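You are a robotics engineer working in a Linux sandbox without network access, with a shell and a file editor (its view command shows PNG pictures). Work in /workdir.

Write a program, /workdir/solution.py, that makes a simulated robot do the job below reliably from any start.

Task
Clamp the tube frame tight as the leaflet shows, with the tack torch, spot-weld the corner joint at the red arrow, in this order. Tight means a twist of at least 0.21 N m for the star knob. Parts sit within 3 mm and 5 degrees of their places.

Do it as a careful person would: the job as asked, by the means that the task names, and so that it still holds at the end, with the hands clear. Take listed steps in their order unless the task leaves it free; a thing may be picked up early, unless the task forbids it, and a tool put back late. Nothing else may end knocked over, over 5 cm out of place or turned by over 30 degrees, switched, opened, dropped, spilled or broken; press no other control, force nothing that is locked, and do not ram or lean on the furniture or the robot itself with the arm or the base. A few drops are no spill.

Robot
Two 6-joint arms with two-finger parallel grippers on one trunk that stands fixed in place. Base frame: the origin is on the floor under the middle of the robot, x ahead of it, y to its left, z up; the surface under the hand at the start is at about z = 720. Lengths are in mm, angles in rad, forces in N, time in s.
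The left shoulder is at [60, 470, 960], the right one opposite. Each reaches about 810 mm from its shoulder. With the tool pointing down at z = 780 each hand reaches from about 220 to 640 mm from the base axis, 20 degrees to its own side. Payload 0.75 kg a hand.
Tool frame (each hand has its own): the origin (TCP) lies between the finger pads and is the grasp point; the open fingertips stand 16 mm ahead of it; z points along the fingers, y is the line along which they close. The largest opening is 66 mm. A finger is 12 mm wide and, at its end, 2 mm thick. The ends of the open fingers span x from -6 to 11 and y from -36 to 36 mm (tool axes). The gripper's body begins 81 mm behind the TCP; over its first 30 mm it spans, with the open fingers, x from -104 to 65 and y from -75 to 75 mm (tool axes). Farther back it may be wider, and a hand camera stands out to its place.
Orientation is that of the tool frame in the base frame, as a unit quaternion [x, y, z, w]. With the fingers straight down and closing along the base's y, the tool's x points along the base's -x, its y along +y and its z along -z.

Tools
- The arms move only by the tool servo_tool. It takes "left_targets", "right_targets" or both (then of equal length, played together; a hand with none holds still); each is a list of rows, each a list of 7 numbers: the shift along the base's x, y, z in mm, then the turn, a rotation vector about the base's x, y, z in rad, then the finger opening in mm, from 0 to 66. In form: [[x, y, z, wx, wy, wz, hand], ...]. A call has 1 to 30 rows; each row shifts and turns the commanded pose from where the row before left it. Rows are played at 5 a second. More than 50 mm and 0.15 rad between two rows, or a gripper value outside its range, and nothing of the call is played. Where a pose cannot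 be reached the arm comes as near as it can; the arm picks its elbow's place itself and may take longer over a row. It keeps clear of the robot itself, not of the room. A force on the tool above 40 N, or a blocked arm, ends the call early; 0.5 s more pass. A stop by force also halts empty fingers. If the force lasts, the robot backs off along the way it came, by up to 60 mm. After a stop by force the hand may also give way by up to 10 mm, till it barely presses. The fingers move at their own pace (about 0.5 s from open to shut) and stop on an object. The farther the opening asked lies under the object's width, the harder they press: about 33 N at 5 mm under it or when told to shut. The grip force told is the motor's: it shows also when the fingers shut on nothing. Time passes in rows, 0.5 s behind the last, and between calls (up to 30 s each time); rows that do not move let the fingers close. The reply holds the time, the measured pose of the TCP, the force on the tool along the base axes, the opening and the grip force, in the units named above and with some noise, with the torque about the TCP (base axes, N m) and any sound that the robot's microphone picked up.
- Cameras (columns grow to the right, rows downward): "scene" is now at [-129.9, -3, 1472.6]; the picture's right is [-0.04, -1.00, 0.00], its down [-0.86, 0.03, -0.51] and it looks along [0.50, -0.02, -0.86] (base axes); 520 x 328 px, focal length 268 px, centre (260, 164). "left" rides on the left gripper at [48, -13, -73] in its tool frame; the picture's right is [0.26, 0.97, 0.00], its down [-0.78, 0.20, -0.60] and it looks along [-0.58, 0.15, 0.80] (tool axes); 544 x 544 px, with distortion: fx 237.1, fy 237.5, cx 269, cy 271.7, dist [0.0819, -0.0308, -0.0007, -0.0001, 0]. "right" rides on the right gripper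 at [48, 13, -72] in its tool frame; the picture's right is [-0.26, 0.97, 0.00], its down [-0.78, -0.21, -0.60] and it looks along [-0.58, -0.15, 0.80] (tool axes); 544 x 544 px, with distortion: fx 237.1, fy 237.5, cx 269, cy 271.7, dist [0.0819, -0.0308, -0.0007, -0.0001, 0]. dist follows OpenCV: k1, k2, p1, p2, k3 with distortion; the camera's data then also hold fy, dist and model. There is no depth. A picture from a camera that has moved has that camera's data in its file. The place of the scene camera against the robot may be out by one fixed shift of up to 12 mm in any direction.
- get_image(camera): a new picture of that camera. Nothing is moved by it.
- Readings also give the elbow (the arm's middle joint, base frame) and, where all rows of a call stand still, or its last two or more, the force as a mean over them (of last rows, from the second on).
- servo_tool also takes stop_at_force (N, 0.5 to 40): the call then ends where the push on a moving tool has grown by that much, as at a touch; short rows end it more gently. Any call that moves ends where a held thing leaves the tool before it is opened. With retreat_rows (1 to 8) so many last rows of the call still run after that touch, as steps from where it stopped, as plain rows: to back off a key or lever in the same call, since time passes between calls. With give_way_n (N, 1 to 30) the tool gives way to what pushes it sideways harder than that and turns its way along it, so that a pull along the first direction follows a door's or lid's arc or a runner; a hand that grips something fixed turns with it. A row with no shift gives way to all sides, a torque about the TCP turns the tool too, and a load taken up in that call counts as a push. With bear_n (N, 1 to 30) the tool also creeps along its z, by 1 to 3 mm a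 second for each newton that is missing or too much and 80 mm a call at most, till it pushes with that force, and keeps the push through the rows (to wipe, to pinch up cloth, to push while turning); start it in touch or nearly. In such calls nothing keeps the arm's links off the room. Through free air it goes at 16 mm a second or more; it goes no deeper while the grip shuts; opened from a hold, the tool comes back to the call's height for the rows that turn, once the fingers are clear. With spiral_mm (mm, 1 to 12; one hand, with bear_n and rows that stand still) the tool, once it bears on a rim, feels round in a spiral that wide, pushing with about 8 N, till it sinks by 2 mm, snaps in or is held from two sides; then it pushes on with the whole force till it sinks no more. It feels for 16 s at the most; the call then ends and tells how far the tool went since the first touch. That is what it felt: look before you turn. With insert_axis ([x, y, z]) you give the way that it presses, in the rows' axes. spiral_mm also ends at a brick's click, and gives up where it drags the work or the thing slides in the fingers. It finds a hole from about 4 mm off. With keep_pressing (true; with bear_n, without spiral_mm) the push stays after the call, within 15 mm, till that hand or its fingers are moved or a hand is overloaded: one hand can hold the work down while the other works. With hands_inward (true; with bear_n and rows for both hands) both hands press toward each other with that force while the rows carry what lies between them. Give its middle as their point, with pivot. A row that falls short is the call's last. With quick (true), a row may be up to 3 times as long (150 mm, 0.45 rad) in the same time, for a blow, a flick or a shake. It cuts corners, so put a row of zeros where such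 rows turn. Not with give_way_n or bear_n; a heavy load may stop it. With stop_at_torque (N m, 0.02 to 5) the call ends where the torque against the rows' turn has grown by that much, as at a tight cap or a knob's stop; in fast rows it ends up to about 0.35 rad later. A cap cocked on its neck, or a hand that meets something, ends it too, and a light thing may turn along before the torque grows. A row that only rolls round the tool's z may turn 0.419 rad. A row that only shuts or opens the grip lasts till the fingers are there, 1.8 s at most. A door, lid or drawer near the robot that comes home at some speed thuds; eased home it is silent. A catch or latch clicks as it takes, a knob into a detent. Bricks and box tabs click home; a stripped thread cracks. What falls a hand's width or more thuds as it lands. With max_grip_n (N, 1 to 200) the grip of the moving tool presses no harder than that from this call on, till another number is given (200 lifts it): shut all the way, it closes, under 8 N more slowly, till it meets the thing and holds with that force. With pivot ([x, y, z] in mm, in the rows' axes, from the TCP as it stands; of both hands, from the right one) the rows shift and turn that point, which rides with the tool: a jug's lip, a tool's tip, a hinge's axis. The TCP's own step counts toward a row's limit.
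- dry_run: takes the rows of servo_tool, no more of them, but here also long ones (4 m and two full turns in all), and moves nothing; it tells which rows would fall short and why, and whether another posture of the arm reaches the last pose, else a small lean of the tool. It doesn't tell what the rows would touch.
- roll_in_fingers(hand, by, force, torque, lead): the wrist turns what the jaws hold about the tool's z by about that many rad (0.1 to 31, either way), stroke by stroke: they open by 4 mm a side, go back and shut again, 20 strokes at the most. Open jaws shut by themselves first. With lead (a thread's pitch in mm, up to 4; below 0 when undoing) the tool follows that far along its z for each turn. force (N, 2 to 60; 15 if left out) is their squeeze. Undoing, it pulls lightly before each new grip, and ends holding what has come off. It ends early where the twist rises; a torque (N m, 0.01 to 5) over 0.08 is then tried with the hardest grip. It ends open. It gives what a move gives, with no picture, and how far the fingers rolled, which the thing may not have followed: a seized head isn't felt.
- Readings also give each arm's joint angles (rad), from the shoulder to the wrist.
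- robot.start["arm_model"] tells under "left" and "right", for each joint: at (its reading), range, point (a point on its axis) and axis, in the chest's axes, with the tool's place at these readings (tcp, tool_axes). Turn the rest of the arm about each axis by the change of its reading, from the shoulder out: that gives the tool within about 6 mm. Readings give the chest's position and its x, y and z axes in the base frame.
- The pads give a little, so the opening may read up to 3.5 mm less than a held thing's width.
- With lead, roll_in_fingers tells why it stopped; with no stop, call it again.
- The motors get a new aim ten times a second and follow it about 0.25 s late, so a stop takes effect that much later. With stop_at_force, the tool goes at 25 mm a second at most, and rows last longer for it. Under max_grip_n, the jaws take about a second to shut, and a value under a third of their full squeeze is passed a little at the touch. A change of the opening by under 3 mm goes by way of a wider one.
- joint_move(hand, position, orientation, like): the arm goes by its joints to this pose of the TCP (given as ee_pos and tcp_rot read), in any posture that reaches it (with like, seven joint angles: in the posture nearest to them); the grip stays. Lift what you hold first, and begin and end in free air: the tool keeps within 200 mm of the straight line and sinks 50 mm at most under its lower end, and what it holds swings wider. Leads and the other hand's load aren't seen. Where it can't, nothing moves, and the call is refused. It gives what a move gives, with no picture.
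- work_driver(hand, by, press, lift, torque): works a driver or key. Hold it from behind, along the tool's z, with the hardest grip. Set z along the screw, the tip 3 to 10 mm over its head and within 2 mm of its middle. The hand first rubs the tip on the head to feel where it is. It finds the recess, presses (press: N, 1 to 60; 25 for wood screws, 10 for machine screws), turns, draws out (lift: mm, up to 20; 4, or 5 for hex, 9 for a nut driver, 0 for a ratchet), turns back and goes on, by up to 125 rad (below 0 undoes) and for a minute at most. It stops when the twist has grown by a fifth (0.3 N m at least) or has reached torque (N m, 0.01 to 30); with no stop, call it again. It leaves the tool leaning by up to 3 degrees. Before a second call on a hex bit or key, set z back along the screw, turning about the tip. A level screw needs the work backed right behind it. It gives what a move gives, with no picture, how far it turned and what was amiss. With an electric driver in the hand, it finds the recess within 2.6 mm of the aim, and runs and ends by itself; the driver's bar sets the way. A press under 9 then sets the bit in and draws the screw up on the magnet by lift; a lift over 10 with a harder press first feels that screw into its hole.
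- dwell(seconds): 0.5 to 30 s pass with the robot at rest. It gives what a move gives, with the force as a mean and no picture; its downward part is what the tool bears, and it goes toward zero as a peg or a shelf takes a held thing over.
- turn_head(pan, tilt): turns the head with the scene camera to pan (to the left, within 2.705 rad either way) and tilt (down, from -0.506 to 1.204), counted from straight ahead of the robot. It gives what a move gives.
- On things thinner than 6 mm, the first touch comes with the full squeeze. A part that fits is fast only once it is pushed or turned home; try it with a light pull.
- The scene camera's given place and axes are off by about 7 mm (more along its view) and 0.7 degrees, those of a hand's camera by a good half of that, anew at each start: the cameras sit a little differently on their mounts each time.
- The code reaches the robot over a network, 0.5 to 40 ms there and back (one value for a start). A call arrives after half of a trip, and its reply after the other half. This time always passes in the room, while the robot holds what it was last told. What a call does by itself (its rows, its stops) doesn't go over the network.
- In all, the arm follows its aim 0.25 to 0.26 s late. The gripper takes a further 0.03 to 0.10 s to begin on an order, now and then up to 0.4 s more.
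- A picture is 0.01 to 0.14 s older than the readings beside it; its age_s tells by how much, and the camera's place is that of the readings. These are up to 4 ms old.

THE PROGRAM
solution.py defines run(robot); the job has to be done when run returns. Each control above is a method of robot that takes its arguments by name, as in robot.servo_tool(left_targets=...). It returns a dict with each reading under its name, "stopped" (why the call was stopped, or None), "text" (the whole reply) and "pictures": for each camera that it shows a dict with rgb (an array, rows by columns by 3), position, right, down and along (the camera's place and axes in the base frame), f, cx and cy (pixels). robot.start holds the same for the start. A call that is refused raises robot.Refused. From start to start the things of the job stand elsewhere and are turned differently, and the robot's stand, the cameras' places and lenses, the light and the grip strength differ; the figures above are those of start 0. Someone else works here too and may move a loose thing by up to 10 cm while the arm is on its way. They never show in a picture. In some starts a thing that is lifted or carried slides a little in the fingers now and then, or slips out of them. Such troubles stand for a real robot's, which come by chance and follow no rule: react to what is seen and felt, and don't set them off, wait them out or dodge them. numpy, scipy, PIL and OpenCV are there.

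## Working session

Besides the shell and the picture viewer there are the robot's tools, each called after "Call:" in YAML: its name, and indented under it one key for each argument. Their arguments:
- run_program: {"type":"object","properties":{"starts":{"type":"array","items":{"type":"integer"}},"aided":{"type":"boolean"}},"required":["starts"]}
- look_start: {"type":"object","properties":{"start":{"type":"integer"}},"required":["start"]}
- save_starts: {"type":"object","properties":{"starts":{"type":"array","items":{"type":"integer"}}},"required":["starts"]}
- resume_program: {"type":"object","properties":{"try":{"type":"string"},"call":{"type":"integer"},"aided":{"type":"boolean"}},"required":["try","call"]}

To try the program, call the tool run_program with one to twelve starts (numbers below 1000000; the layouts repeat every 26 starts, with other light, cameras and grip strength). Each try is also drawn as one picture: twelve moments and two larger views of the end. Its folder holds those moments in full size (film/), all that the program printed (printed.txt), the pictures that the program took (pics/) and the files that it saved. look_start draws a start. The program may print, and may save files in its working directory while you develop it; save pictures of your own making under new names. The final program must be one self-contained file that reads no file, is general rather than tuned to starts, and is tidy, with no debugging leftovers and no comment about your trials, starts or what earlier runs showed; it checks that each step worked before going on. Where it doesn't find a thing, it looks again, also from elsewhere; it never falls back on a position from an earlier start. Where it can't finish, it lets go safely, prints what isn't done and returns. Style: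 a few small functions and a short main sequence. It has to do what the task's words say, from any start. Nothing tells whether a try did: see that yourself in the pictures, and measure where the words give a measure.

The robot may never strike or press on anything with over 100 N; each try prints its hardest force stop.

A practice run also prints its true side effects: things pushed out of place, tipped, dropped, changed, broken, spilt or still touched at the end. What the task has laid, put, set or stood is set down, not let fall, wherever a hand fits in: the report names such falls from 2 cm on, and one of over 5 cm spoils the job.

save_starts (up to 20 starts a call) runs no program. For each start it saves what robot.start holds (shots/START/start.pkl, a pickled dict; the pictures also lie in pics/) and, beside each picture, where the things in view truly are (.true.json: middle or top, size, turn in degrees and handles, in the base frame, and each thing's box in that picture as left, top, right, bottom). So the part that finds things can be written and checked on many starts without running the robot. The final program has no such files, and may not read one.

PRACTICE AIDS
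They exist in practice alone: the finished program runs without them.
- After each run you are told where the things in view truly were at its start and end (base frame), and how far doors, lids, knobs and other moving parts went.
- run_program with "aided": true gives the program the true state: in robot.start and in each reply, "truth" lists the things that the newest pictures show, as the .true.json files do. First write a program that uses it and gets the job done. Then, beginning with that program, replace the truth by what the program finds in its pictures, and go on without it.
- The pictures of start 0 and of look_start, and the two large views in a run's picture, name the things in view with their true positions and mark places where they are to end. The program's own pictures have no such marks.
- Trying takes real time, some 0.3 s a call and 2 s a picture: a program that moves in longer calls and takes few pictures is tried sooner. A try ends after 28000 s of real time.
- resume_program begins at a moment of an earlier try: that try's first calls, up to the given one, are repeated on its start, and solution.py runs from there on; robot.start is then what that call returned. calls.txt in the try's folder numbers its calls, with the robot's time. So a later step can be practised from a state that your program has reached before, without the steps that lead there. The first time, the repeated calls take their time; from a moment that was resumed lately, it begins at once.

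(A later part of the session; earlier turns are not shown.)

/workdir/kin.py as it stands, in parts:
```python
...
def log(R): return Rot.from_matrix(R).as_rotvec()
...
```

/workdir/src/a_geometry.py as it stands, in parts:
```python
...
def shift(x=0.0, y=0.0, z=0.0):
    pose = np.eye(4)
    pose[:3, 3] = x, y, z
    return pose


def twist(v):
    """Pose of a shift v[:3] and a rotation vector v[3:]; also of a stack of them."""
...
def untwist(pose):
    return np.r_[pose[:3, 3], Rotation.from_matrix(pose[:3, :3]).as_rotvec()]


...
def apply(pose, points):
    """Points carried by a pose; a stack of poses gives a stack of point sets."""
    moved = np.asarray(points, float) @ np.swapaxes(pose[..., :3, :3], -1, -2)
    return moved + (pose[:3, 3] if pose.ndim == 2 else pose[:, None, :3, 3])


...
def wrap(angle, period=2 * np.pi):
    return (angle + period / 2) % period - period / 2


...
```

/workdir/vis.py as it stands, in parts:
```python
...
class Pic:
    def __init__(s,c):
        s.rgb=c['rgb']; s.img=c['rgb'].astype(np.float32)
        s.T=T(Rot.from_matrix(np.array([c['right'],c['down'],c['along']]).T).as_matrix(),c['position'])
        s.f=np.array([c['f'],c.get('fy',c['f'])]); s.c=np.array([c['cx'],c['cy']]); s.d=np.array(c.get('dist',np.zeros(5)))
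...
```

View /workdir/tmp/a.png

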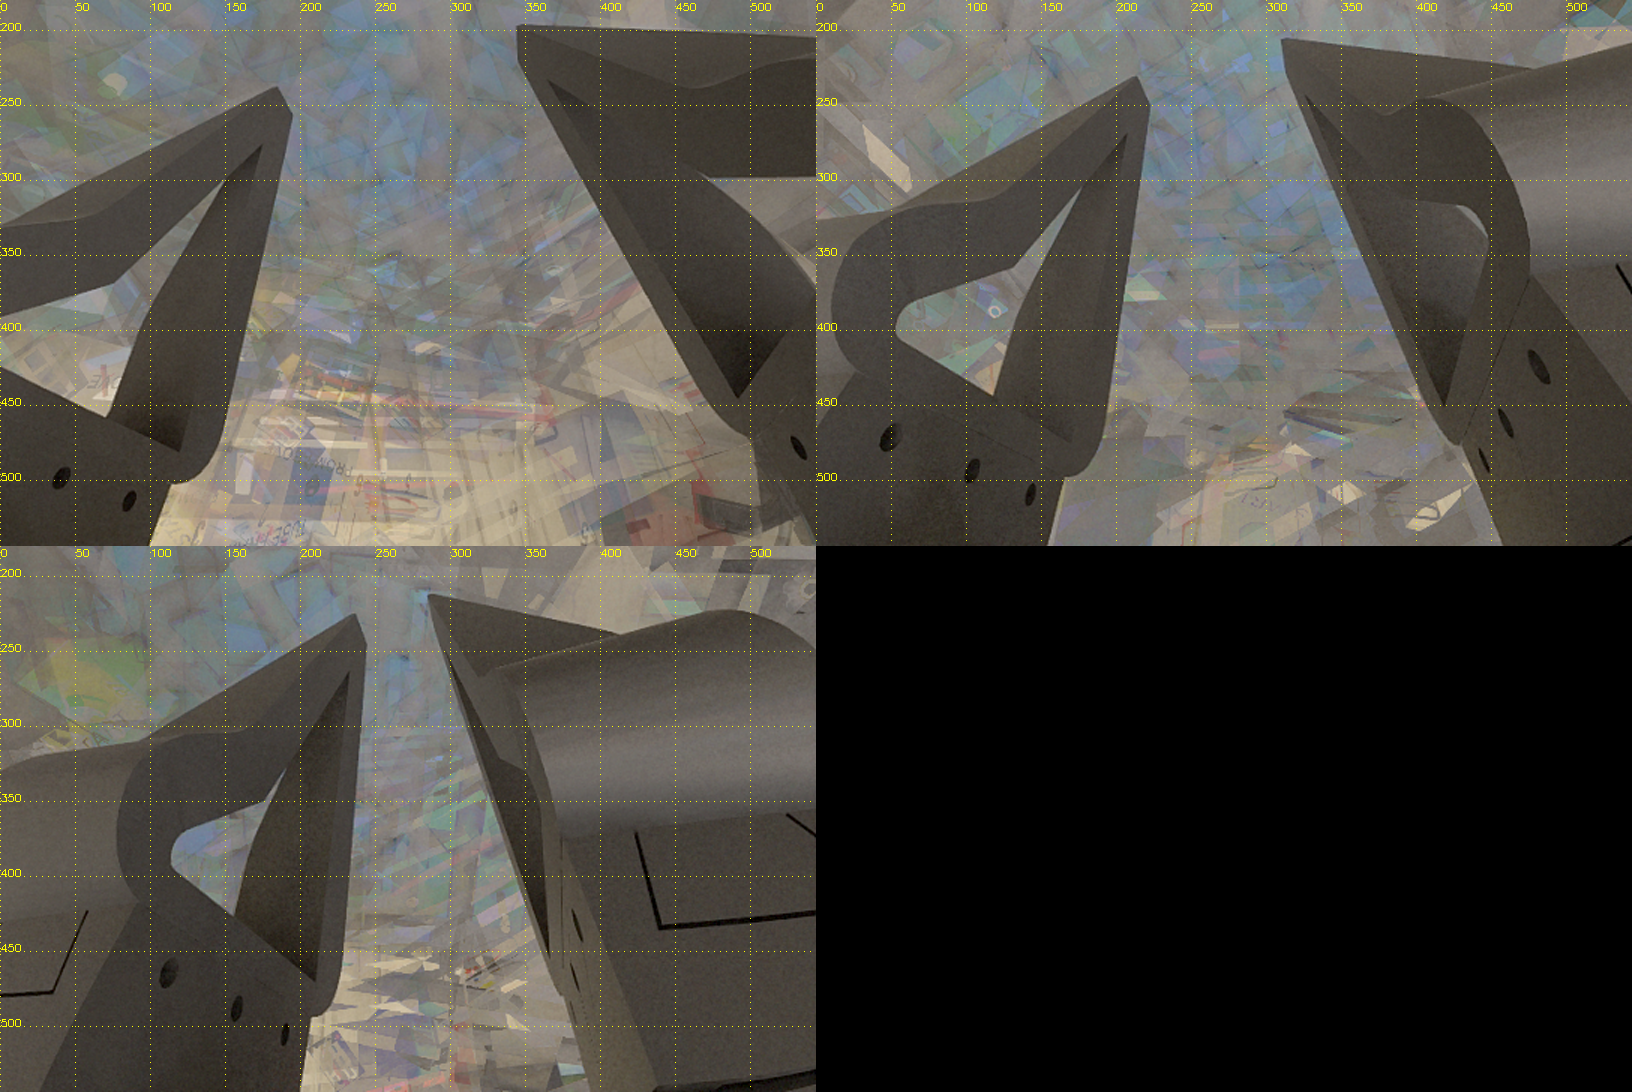

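```bash
cd /workdir; cat > src/b_vision.py <<'EOF'


# ---------------------------------------------------------------- pictures

class Picture:
    """A picture with its lens. `read` is the camera's pose as the robot reads it,
    `pose` the best estimate of it in the world, `hidden` what the fingers cover."""

    def __init__(self, data):
        self.rgb = data["rgb"].astype(np.float32)
        self.grey = self.rgb.mean(2)
        self.read = shift(*data["position"])
        self.read[:3, :3] = Rotation.from_matrix(np.array([data[k] for k in ("right", "down", "along")]).T).as_matrix()
        self.focal = np.array([data["f"], data.get("fy", data["f"])])
        self.centre = np.array([data["cx"], data["cy"]])
        self.lens = data.get("dist", np.zeros(5))
        self.pose = self.read
        self.hidden = np.zeros(self.grey.shape, np.float32)

    def distort(self, xy):
        k1, k2, p1, p2, k3 = self.lens
        x, y = xy[..., 0], xy[..., 1]
        r2 = np.minimum(x * x + y * y, 3.0)
        gain = 1 + r2 * (k1 + r2 * (k2 + r2 * k3))
        return np.stack([x * gain + 2 * p1 * x * y + p2 * (r2 + 2 * x * x),
                         y * gain + p1 * (r2 + 2 * y * y) + 2 * p2 * x * y], -1)

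    def pixels(self, points):
        """Pixels of points given in the camera's frame."""
        xy = np.clip(points[..., :2] / np.maximum(points[..., 2:], 0.1), -4, 4)
        return self.distort(xy) * self.focal + self.centre

    def project(self, points):
        return self.pixels(apply(inv(self.pose), points))

    def rays(self, pixels):
        """World directions in which pixels look."""
        xy = seen = (np.asarray(pixels, float) - self.centre) / self.focal
        for _ in range(10):
            xy = xy + seen - self.distort(xy)
        rays = np.concatenate([xy, np.ones_like(xy[..., :1])], -1) @ self.pose[:3, :3].T
        return rays / norm(rays, axis=-1, keepdims=True)

    def on_plane(self, pixels, z):
        rays = self.rays(pixels)
        return self.pose[:3, 3] + rays * (z - self.pose[2, 3]) / np.minimum(rays[..., 2:], -1e-3)

    def shows(self, pixels):
        return sample(self.hidden, pixels, outside=1.0) < 0.01

    def blueness(self):
        red, _, blue = cv2.split(cv2.GaussianBlur(self.rgb, (0, 0), 0.6))
        return (blue - red) / (blue + red + 12)


def sample(image, pixels, outside=0.0):
    """Values of an image at any array of pixels."""
    at = np.asarray(pixels, np.float32).reshape(-1, 2)
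    padded = np.resize(at, (len(at) // 1000 + 1, 1000, 2)) if len(at) else np.zeros((1, 1, 2), np.float32)
    values = cv2.remap(image, padded, None, cv2.INTER_LINEAR, borderValue=(outside,) * 3)
    return values.reshape(-1, *image.shape[2:])[:len(at)].reshape(np.shape(pixels)[:-1] + image.shape[2:])


def blobs(mask, least):
    """Pixel coordinates of each connected patch of at least that many pixels."""
    count, labels, stats, _ = cv2.connectedComponentsWithStats(mask.astype(np.uint8), connectivity=4)
    return [np.argwhere(labels == i)[:, ::-1] for i in range(1, count) if stats[i, cv2.CC_STAT_AREA] >= least]


def outline(corners, spacing, margin=1.5):
    """Samples along a level, counter-clockwise polygon: point, direction, outward normal."""
    corners, rows = np.array(corners, float), []
    for a, b in zip(corners, np.roll(corners, -1, 0)):
        length = norm(b - a)
        along = (b - a) / length
        for s in np.linspace(margin, length - margin, max(int(length / spacing) + 1, 8 if length > 18 else 3)):
            rows.append([a + s * along, along, np.cross(along, [0, 0, 1])])
    return np.array(rows)


def rectangle(x0, x1, y0, y1, z):
    return [(x0, y0, z), (x1, y0, z), (x1, y1, z), (x0, y1, z)]


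def edge_pixels(pic, view, edges):
    """Pixels and outward pixel normals of edge samples; `view` is their frame seen from the camera."""
    at = pic.pixels(apply(view, edges[:, 0]))
    along = pic.pixels(apply(view, edges[:, 0] + 0.1 * edges[:, 1])) - at
    out = pic.pixels(apply(view, edges[:, 0] + 0.1 * edges[:, 2])) - at
    normal = along[..., ::-1] * [1, -1] / (norm(along, axis=-1, keepdims=True) + 1e-9)
    return at, normal * np.sign((normal * out).sum(-1, keepdims=True))


def find_steps(field, at, normal, reach):
    """Place and height of the field's best rise within `reach` pixels along each normal."""
    offsets = np.arange(-reach - 1, reach + 1.01, 0.25)
    profile = sample(field, at[:, None] + offsets[:, None] * normal[:, None])
    rise, offsets = profile[:, 6:] - profile[:, :-6], offsets[3:-3]
    best = np.argmax((rise * (1 - 0.4 * (offsets / reach) ** 2))[:, 1:-1], 1) + 1
    near = abs(np.arange(len(offsets)) - best[:, None]) <= 6
    height = (rise * near).max(1)
    weight = np.maximum(rise - 0.6 * height[:, None], 0) * near + 1e-9 * near
    return at + ((weight * offsets).sum(1) / weight.sum(1))[:, None] * normal, height


def solve(errors, x, sigma, scale):
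    """Robust least squares with a prior of zero +- sigma; gives the solution and its spread."""
    for _ in range(5):
        error = errors(x)
        slope = np.stack([(errors(x + 0.001 * step) - error) / 0.001 for step in np.diag(sigma)], 1)
        weighted = slope.T / (scale ** 2 + error ** 2) / 4
        spread = inv(weighted @ slope + np.eye(len(x)))
        x = x - sigma * (spread @ (weighted @ error + x / sigma))
    return x, spread * np.outer(sigma, sigma)


def behind(eye, points, boxes):
    """Which points are covered from `eye` by one of the boxes (pose, half size)."""
    covered = np.zeros(len(points), bool)
    for pose, half in boxes:
        start = apply(inv(pose), eye)
        ray = apply(inv(pose), points) - start + 1e-9
        a, b = (-half - start) / ray, (half - start) / ray
        enter, leave = np.minimum(a, b).max(1), np.maximum(a, b).min(1)
        covered |= (enter < leave) & (leave > 0) & (enter < 1 - 2.5 / norm(ray, axis=1))
    return covered


# ---------------------------------------------------------------- the jig

BLOCK_TOP, BLOCK_WALL, CHAMFER = 7.8, 5.5, 2.3
BLOCKS = [(x0, x1, y - 39.65, y + 39.65)
          for x0, x1 in ((-79.65, -45.35), (-24.65, 24.65), (45.35, 79.65)) for y in (-100, 0, 100)]
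BLOCKS += [(*sorted((sx * x0, sx * x1)), *sorted((sy * y0, sy * y1))) for sx in (-1, 1) for sy in (-1, 1)
           for x0, x1, y0, y1 in ((100.35, 113.45, 60.4, 119.6), (60.3, 99.6, 160.35, 173.5))]
BLOCK_CENTRES = np.array([((x0 + x1) / 2, (y0 + y1) / 2, BLOCK_WALL) for x0, x1, y0, y1 in BLOCKS])
BLOCK_AREAS = np.array([(x1 - x0 + 3) * (y1 - y0 + 3) for x0, x1, y0, y1 in BLOCKS])


def block_edges():
    """Samples on the blocks' level edges: point, direction, and the normals of both faces."""
    up, rows = np.array([0, 0, 1.0]), []
    for x0, x1, y0, y1 in BLOCKS:
        for z, inset, faces in ((0, 0, (-9, 0)), (BLOCK_WALL, 0, (0, 1)), (BLOCK_TOP, CHAMFER, (1, 9))):
            for point, along, out in outline(rectangle(x0 + inset, x1 - inset, y0 + inset, y1 - inset, z), 5, 2.5):
                a, b = (np.sign(k) * up if abs(k) > 1 else out + k * up for k in faces)
                rows.append([point, along, a + b, a, b])
    return np.array(rows)


BLOCK_EDGES = block_edges()


def match_blocks(pic, sigma):
    """Moves the picture's pose so that its blue patches fall on the blocks, if enough of them do."""
    patches = [p for p in blobs(pic.blueness() > 0.12, 12) if pic.shows(p + [[[3, 3]], [[-3, -3]]]).all()]
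    shapes = [cv2.minAreaRect(pic.on_plane(p, BLOCK_WALL)[:, :2].astype(np.float32)) for p in patches]
    if len(shapes) < 6:
        return False
    centres, areas = np.array([(*s[0], BLOCK_WALL) for s in shapes]), np.array([np.prod(s[1]) + 1 for s in shapes])
    alike = abs(np.log(areas[:, None] / BLOCK_AREAS)) < 0.75
    pixels = pic.project(centres)

    def pairs(points, limit):
        gaps = np.where(alike, norm(points[:, None] - BLOCK_CENTRES, axis=2), 1e3)
        return gaps.argmin(1), np.maximum(1 - (gaps.min(1) / limit) ** 2, 0)

    guesses = [shift(*BLOCK_CENTRES[j]) @ rz(yaw) @ shift(*-centres[i])
               for i, j in np.argwhere(alike) for yaw in np.arange(-24, 25, 4) * DEG]
    if not guesses:
        return False
    pic.pose = max(guesses, key=lambda guess: pairs(apply(guess, centres), 24)[1].sum()) @ pic.pose
    for limit in (24, 15, 10):
        block, good = pairs(pic.on_plane(pixels, BLOCK_WALL), limit)
        if (good > 0).sum() < 6:
            return False
        points, targets, start = BLOCK_CENTRES[block[good > 0]], pixels[good > 0], pic.pose
        x, _ = solve(lambda x: (pic.pixels(apply(inv(start @ twist(x)), points)) - targets).ravel(),
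                     np.zeros(6), sigma, 1.0)
        pic.pose = start @ twist(x)
    return True


def track_jig(pic, sigma, boxes=(), reaches=(8, 4, 2)):
    """Refines the picture's pose on the blocks' outlines. Gives its spread, or None if they don't fit."""
    start, x, blue = pic.pose, np.zeros(6), pic.blueness()
    if (blue > 0.15).sum() < 100:
        return None
    field = pic.rgb[..., 0] - pic.rgb[..., 2] * np.median((pic.rgb[..., 0] / (pic.rgb[..., 2] + 1))[blue > 0.15])
    eye = start[:3, 3]
    facing = np.einsum("nfk,nk->nf", BLOCK_EDGES[:, 3:], eye - BLOCK_EDGES[:, 0]) > 0
    edges = BLOCK_EDGES[facing[:, 0] != facing[:, 1]]
    blocks = [(shift(*c[:2], 0), np.array([(x1 - x0) / 2 - 1, (y1 - y0) / 2 - 1, BLOCK_WALL + 1]))
              for c, (x0, x1, y0, y1) in zip(BLOCK_CENTRES, BLOCKS)]
    edges = edges[~behind(eye, edges[:, 0], [*((pose, half + 1) for pose, half in boxes), *blocks])]
    for reach in reaches:
        at, normal = edge_pixels(pic, inv(start @ twist(x)), edges)
        found, height = find_steps(field, at, normal, reach)
        shown = pic.shows(at + 3 * normal) & pic.shows(at - 3 * normal)
        use = shown & (height > 5) & (sample(blue, found - 2 * normal) > 0.1) & (sample(blue, found + 2 * normal) < 0.06)
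        if use.sum() < 30:
            return None

        def errors(x):
            return ((pic.pixels(apply(inv(start @ twist(x)), edges[use, 0])) - found[use]) * normal[use]).sum(1)

        x, spread = solve(errors, x, sigma, reach / 6)
    share = (abs(errors(x)) < 0.7).sum() / shown.sum()
    pic.info = (int(shown.sum()), int(use.sum()), round(share, 2), round(float(np.median(abs(errors(x)))), 2))  #DBG
    if share < 0.35:
        return None
    pic.pose = start @ twist(x)
    return spread
EOF
cat > src/c_arm.py <<'EOF'


# ---------------------------------------------------------------- arms

UPPER_ARM, BEND, FOREARM, HAND = 305.85, 0.196, 300.0, 199.8
REACH = 596.0
UNKNOWN = np.array([15, 15, 15, 0.06, 0.06, 0.06])
CALIBRATION_PRIOR = np.array([15] * 3 + [0.02] * 3 + [0.04] * 6 + [4] * 3 + [0.007] * 3)


def pose_in(reply, side):
    pose = shift(*reply[side + "_ee_pos"])
    pose[:3, :3] = Rotation.from_quat(reply[side + "_tcp_rot"]).as_matrix()
    return pose


def wrist_of(pose):
    return pose[:3, 3] - HAND * pose[:3, 2]


class Arm:
    """One arm. Its joints stick within a band about their aim, which every move makes up for;
    its true pose differs from the read one by a model that is fitted to views of the jig."""

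    def __init__(self, robot, side):
        self.robot, self.side, self.sign = robot, side, -1 if side == "left" else 1
        self.shoulder = np.add(robot.start["arm_model"][side]["point"][1], robot.start["chest position"])
        self.base, self.offsets = np.eye(4), np.zeros(6)
        self.mount = self.read_mount = self.nominal_mount()
        self.band = np.array([2.5, 20, 7, 2.5, 4.5, 3]) / 1000
        self.sag = np.array([0, -28, -3, 0, 0, 0]) / 1000
        self.grip, self.views = 66.0, []
        self.note(robot.start)
        self.aim, self.way = self.forward(self.q + self.sag), np.zeros(6)

    def nominal_mount(self):
        right, along = np.array([-0.2564 * self.sign, 0.9666, 0]), np.array([-0.5769, -0.153 * self.sign, 0.8024])
        mount = shift(48.3, 13 * self.sign, -71.8)
        mount[:3, :3] = Rotation.from_matrix(np.array([right, np.cross(along, right), along]).T).as_matrix()
        return mount

    def forward(self, q):
        """The tool's pose in the robot's frame as these joint readings tell it."""
        s = self.sign
        return (shift(*self.shoulder) @ rz(s * q[0]) @ ry(q[1] + BEND) @ shift(z=UPPER_ARM) @ ry(q[2] - BEND)
                @ shift(z=FOREARM) @ rz(s * q[3]) @ ry(q[4]) @ rz(s * q[5]) @ shift(z=HAND))

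    def backward(self, pose):
        w = wrist_of(pose) - self.shoulder
        fold = np.arccos(np.clip((w @ w - UPPER_ARM ** 2 - FOREARM ** 2) / (2 * UPPER_ARM * FOREARM), -1, 0.99))
        lean = np.arctan2(norm(w[:2]), w[2]) - np.arctan2(FOREARM * np.sin(fold), UPPER_ARM + FOREARM * np.cos(fold))
        heading = np.arctan2(w[1], w[0])
        m = ry(-lean - fold) @ rz(-heading) @ pose
        return np.array([self.sign * heading, lean - BEND, fold + BEND, self.sign * np.arctan2(m[1, 2], m[0, 2]),
                         np.arccos(np.clip(m[2, 2], -1, 1)), self.sign * np.arctan2(m[2, 1], -m[2, 0])])

    def pose_at(self, q):
        return self.base @ self.forward(q + self.offsets)

    def joints_for(self, pose):
        return self.backward(inv(self.base) @ pose) - self.offsets

    @property
    def pose(self):
        return self.pose_at(self.q)

    @property
    def root(self):
        return apply(self.base, self.shoulder)

    def reaches(self, pose, spare=0.0):
        if not 250 < norm(wrist_of(pose) - self.root) < REACH - spare:
            return False
        q = self.joints_for(pose)
        return q[2] > 0.42 and abs(q[3]) < 1.5 and 0.25 < q[4] < 2.1 and abs(q[5]) < 2.95

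    def note(self, reply):
        self.reply, self.width = reply, reply[self.side + "_grip_width"]
        self.q = self.backward(pose_in(reply, self.side))

    def row_to(self, q, grip):
        aim = self.forward(q + self.sag + self.band * self.way)
        row = [*(aim[:3, 3] - self.aim[:3, 3]), *untwist(aim @ inv(self.aim))[3:], grip]
        self.aim = aim
        return row

    def play(self, joints, grip=None, rest=0, **options):
        """Goes through rows of joint values. Gives why it was stopped, or None."""
        self.grip = grip = self.grip if grip is None else grip
        rows, last = [], self.q
        for q in joints:
            way = np.where(abs(q - last) > 1e-4, np.sign(q - last), self.way)
            if not rows or way[1] != self.way[1]:
                self.way = way
                rows.append(self.row_to(last, grip))
            self.way, last = way, q
            row = np.array(self.row_to(q, grip))
            parts = int(max(norm(row[:3]) / 48, norm(row[3:6]) / 0.145)) + 1
            rows += [[*row[:6] / parts, grip]] * parts
        rows += [[0] * 6 + [grip]] * rest
        for first in range(0, len(rows), 30):
            targets = [[float(v) for v in row] for row in rows[first:first + 30]]
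            self.note(self.robot.servo_tool(**{self.side + "_targets": targets}, **options))
            if self.reply["stopped"] or "out of reach" in self.reply["text"]:
                self.aim, self.way = self.forward(self.q + self.sag), np.zeros(6)
                return self.reply["stopped"] or "out of reach"
        return None

    def path(self, start, goal, pace):
        """Poses between two poses: the wrist goes straight, the hand keeps its lean while it turns."""
        change = Rotation.from_matrix(goal[:3, :3] @ start[:3, :3].T).as_quat()
        dq = self.joints_for(goal) - self.joints_for(start)
        rough = self.sign * (dq[0] - dq[5])
        yaw = rough + wrap(2 * np.arctan2(change[2], change[3]) - rough)
        lean = untwist(rz(-yaw) @ goal @ inv(start))[3:]
        size = max(norm(wrist_of(goal) - wrist_of(start)), norm(goal[:3, 3] - start[:3, 3]),
                   280 * abs(yaw), 280 * norm(lean))
        poses = []
        for u in np.linspace(0, 1, int(size / pace) + 2)[1:]:
            pose = rz(u * yaw) @ twist([0, 0, 0, *u * lean]) @ start
            pose[:3, 3] = (1 - u) * wrist_of(start) + u * wrist_of(goal) + HAND * pose[:3, 2]
            poses.append(pose)
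        return poses

    def go(self, *goals, pace=30.0, **options):
        """Moves through world poses at `pace` mm a row."""
        poses = [self.pose]
        for goal in goals:
            poses += self.path(poses[-1], goal, pace)
        return self.play([self.joints_for(pose) for pose in poses[1:]], **options)

    def look(self):
        pic = Picture(self.robot.get_image(camera=self.side)["pictures"][self.side])
        pic.joints = self.backward(pic.read @ inv(self.read_mount))
        pic.pose = self.pose_at(pic.joints) @ self.mount
        for side in (-1, 1):
            corners = pic.pixels(apply(inv(self.mount), finger_hull(side, self.width)))
            cv2.fillConvexPoly(pic.hidden, cv2.convexHull(corners.round().astype(np.int32)), 1.0)
        pic.hidden = cv2.dilate(pic.hidden, np.ones((9, 9)) if len(self.views) > 5 else np.ones((31, 31)))
        return pic

    def fit(self, base):
        """Fits base, joint offsets and camera mount to the views of the jig so far."""
        def set_model(x):
            self.base, self.offsets = twist(x[:6]) @ base, x[6:12]
            self.mount = self.read_mount @ twist(x[12:])

        def errors(y):
            set_model(y * CALIBRATION_PRIOR)
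            return np.concatenate([weight @ untwist(inv(pose) @ self.pose_at(q) @ self.mount)
                                   for q, pose, weight in self.views] + [y])

        solution = least_squares(errors, np.zeros(18), loss="soft_l1", f_scale=2.0)
        set_model(solution.x * CALIBRATION_PRIOR)
        self.params = solution.x * CALIBRATION_PRIOR  #DBG
        return norm(solution.fun[:-18].reshape(-1, 6), axis=1)

    def remember(self, pic, spread):
        noise = spread + np.diag([0.5] * 3 + [0.0018] * 3) ** 2
        self.views.append((pic.joints, pic.pose, np.linalg.cholesky(inv(noise)).T))


def finger_hull(side, width):
    """Corners of one finger in the tool's frame."""
    sections = ((16, -5, 7, 2), (-45, -10, 15, 40), (-70, -10, 15, 40))
    return np.array([(x, side * (width / 2 + y), z) for z, x0, x1, thick in sections for x in (x0, x1) for y in (0, thick)])
EOF
cat > build.py <<'EOF'
import sys,glob,re
final='--final' in sys.argv
extra=[a for a in sys.argv[1:] if not a.startswith('--')]
src=''.join(open(f).read() for f in sorted(glob.glob('/workdir/src/*.py')))
if final: src=''.join(l for l in src.splitlines(True) if '#DBG' not in l)
open('/workdir/lib.py','w').write(src)
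for e in extra: src+='\n\n'+open(e).read()
compile(src,'solution.py','exec')
open('/workdir/solution.py','w').write(src)
print(len(src.splitlines()),'lines')
EOF
python3 build.py; cat > tmp/t1.py <<'EOF'
import sys; sys.path.insert(0,'/workdir')
from lib import *
import pickle,time,json
np.set_printoptions(precision=2,suppress=True,linewidth=200)
class R: pass
for i in range(26):
    s=pickle.load(open(f'shots/{i}/start.pkl','rb'))
    tt=[t for t in json.load(open(f'shots/{i}/pics/000_scene.true.json'))['things'] if t['name']=='tack torch'][0]['centre']
    t0=time.time()
    pic=Picture(s['pictures']['scene']); pic.pose=shift(z=-732)@pic.read
    sg=np.array([10,10,10,.012,.012,.012])
    ok=match_blocks(pic,sg); sp=track_jig(pic,sg,reaches=(3,2,1.5)) if ok else None
    J=pic.read@inv(pic.pose)
    print(i,ok,sp is not None,J[:3,3]-[tt[0]-32.5,tt[1]+420,732],untwist(J)[3:]/DEG,getattr(pic,'info',None),round(time.time()-t0,2),end=' | ')
    r=R(); r.start=s
    for h in ('left','right'):
        a=Arm(r,h); a.base=inv(J); r.get_image=lambda camera:s
        p=a.look(); p0=p.pose; ok=match_blocks(p,UNKNOWN); sp=track_jig(p,UNKNOWN) if ok else None
        print(h[0],ok,getattr(p,'info',None),end=' ')
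    print()
EOF
python3 tmp/t1.py
```

```text
465 lines
0 True True [10.09 -3.43  1.96] [ 0.26 -0.16 -0.21] (652, 651, np.float64(0.97), 0.15) 0.09 | l False None r True (476, 476, np.float64(1.0), 0.11) 
1 True True [-5.37  2.97 -6.81] [ 0.06  0.12 -0.33] (652, 605, np.float64(0.91), 0.13) 0.08 | l True (517, 517, np.float64(1.0), 0.15) r True (446, 446, np.float64(1.0), 0.11) 
2 True True [ -0.54 -14.29  -7.06] [-0.32  0.39 -0.01] (652, 633, np.float64(0.95), 0.15) 0.1 | l True (465, 465, np.float64(1.0), 0.1) r True (383, 380, np.float64(0.99), 0.13) 
3 True True [5.84 4.94 0.63] [ 0.1  -0.26  0.01] (652, 549, np.float64(0.81), 0.15) 0.08 | l False None r True (418, 417, np.float64(1.0), 0.14) 
4 True True [ 8.83 -1.92 -4.96] [-0.15  0.01  0.32] (652, 603, np.float64(0.91), 0.13) 0.08 | l True (450, 450, np.float64(1.0), 0.12) r True (521, 521, np.float64(0.99), 0.16) 
5 True True [5.82 9.72 2.8 ] [-0.05 -0.52  0.97] (652, 628, np.float64(0.94), 0.16) 0.08 | l True (490, 487, np.float64(0.99), 0.14) r False None 
6 True True [-7.95 -2.48  6.08] [-0.06 -0.25  0.54] (652, 618, np.float64(0.93), 0.13) 0.08 | l True (351, 349, np.float64(0.99), 0.15) r False None 
7 True True [24.46 11.72 -2.8 ] [-0.49 -0.63  0.57] (650, 495, np.float64(0.73), 0.16) 0.09 | l False None r True (338, 325, np.float64(0.96), 0.12) 
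8 True True [13.38 -5.1  -6.13] [-0.21 -0.26  0.53] (652, 649, np.float64(0.99), 0.15) 0.09 | l True (487, 485, np.float64(1.0), 0.13) r True (469, 469, np.float64(1.0), 0.13) 
9 True True [-6.41  5.86  3.02] [ 0.74 -0.2  -0.17] (652, 516, np.float64(0.76), 0.16) 0.09 | l True (344, 342, np.float64(0.99), 0.16) r True (328, 326, np.float64(0.99), 0.14) 
10 True True [ 2.36 -0.45 -1.53] [ 0.01 -0.13 -0.02] (652, 618, np.float64(0.93), 0.13) 0.08 | l True (455, 452, np.float64(0.99), 0.12) r True (451, 449, np.float64(1.0), 0.11) 
11 True True [-7.62  8.29  0.08] [0.25 0.31 0.2 ] (652, 636, np.float64(0.95), 0.17) 0.09 | l True (478, 478, np.float64(1.0), 0.18) r True (480, 480, np.float64(1.0), 0.13) 
12 True True [-6.98 -4.25 -8.47] [ 0.31  0.02 -0.42] (652, 642, np.float64(0.96), 0.13) 0.09 | l True (379, 377, np.float64(0.99), 0.14) r True (397, 359, np.float64(0.89), 0.1) 
13 True True [13.65  6.02 -0.8 ] [ 0.21 -0.13 -0.11] (652, 651, np.float64(0.98), 0.14) 0.09 | l True (491, 491, np.float64(1.0), 0.16) r False None 
14 True True [-1.82 -0.56  3.3 ] [ 0.06 -0.55 -0.26] (652, 564, np.float64(0.84), 0.16) 0.08 | l False None r True (397, 397, np.float64(1.0), 0.12) 
15 True True [-9.64  5.78  3.62] [ 0.15 -0.13  0.34] (652, 644, np.float64(0.95), 0.16) 0.08 | l True (362, 359, np.float64(0.99), 0.13) r True (358, 356, np.float64(0.99), 0.15) 
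16 True True [-2.55  0.87  5.  ] [ 0.11 -0.08  0.2 ] (652, 651, np.float64(0.97), 0.17) 0.09 | l True (493, 466, np.float64(0.93), 0.14) r False None 
17 True True [ 12.07   1.28 -10.72] [0.02 0.1  0.18] (650, 621, np.float64(0.92), 0.12) 0.08 | l False None r False None 
18 True True [ 4.75 17.33  4.9 ] [-0.   -0.18  0.68] (650, 618, np.float64(0.92), 0.15) 0.08 | l True (291, 282, np.float64(0.96), 0.09) r True (400, 399, np.float64(1.0), 0.09) 
19 True True [ -0.94 -14.53   4.31] [-0.14 -0.5  -0.18] (652, 576, np.float64(0.87), 0.14) 0.09 | l True (454, 449, np.float64(0.99), 0.15) r False None 
20 True True [ -6.03  11.45 -12.51] [0.19 0.02 0.26] (652, 585, np.float64(0.87), 0.15) 0.09 | l True (424, 422, np.float64(1.0), 0.12) r False None 
21 True True [-2.33  6.88 -5.46] [-0.32  0.03  0.06] (652, 617, np.float64(0.93), 0.16) 0.09 | l True (433, 430, np.float64(0.99), 0.15) r True (455, 455, np.float64(1.0), 0.12) 
22 True True [13.07  1.89 -3.95] [ 0.09 -0.03 -0.07] (652, 585, np.float64(0.87), 0.12) 0.08 | l True (495, 495, np.float64(1.0), 0.13) r True (457, 457, np.float64(1.0), 0.12) 
23 True True [19.16 -0.84  4.3 ] [-0.01 -0.27  0.03] (652, 602, np.float64(0.9), 0.14) 0.09 | l False None r True (273, 272, np.float64(1.0), 0.13) 
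24 True True [-11.28   1.97  -3.87] [-0.28  0.34 -0.14] (652, 646, np.float64(0.96), 0.15) 0.08 | l True (478, 476, np.float64(0.99), 0.13) r True (371, 369, np.float64(0.99), 0.13) 
25 True True [ 10.96 -11.72  18.12] [-0.36 -0.54  0.05] (652, 638, np.float64(0.95), 0.14) 0.08 | l True (448, 446, np.float64(0.99), 0.14) r False None 
```

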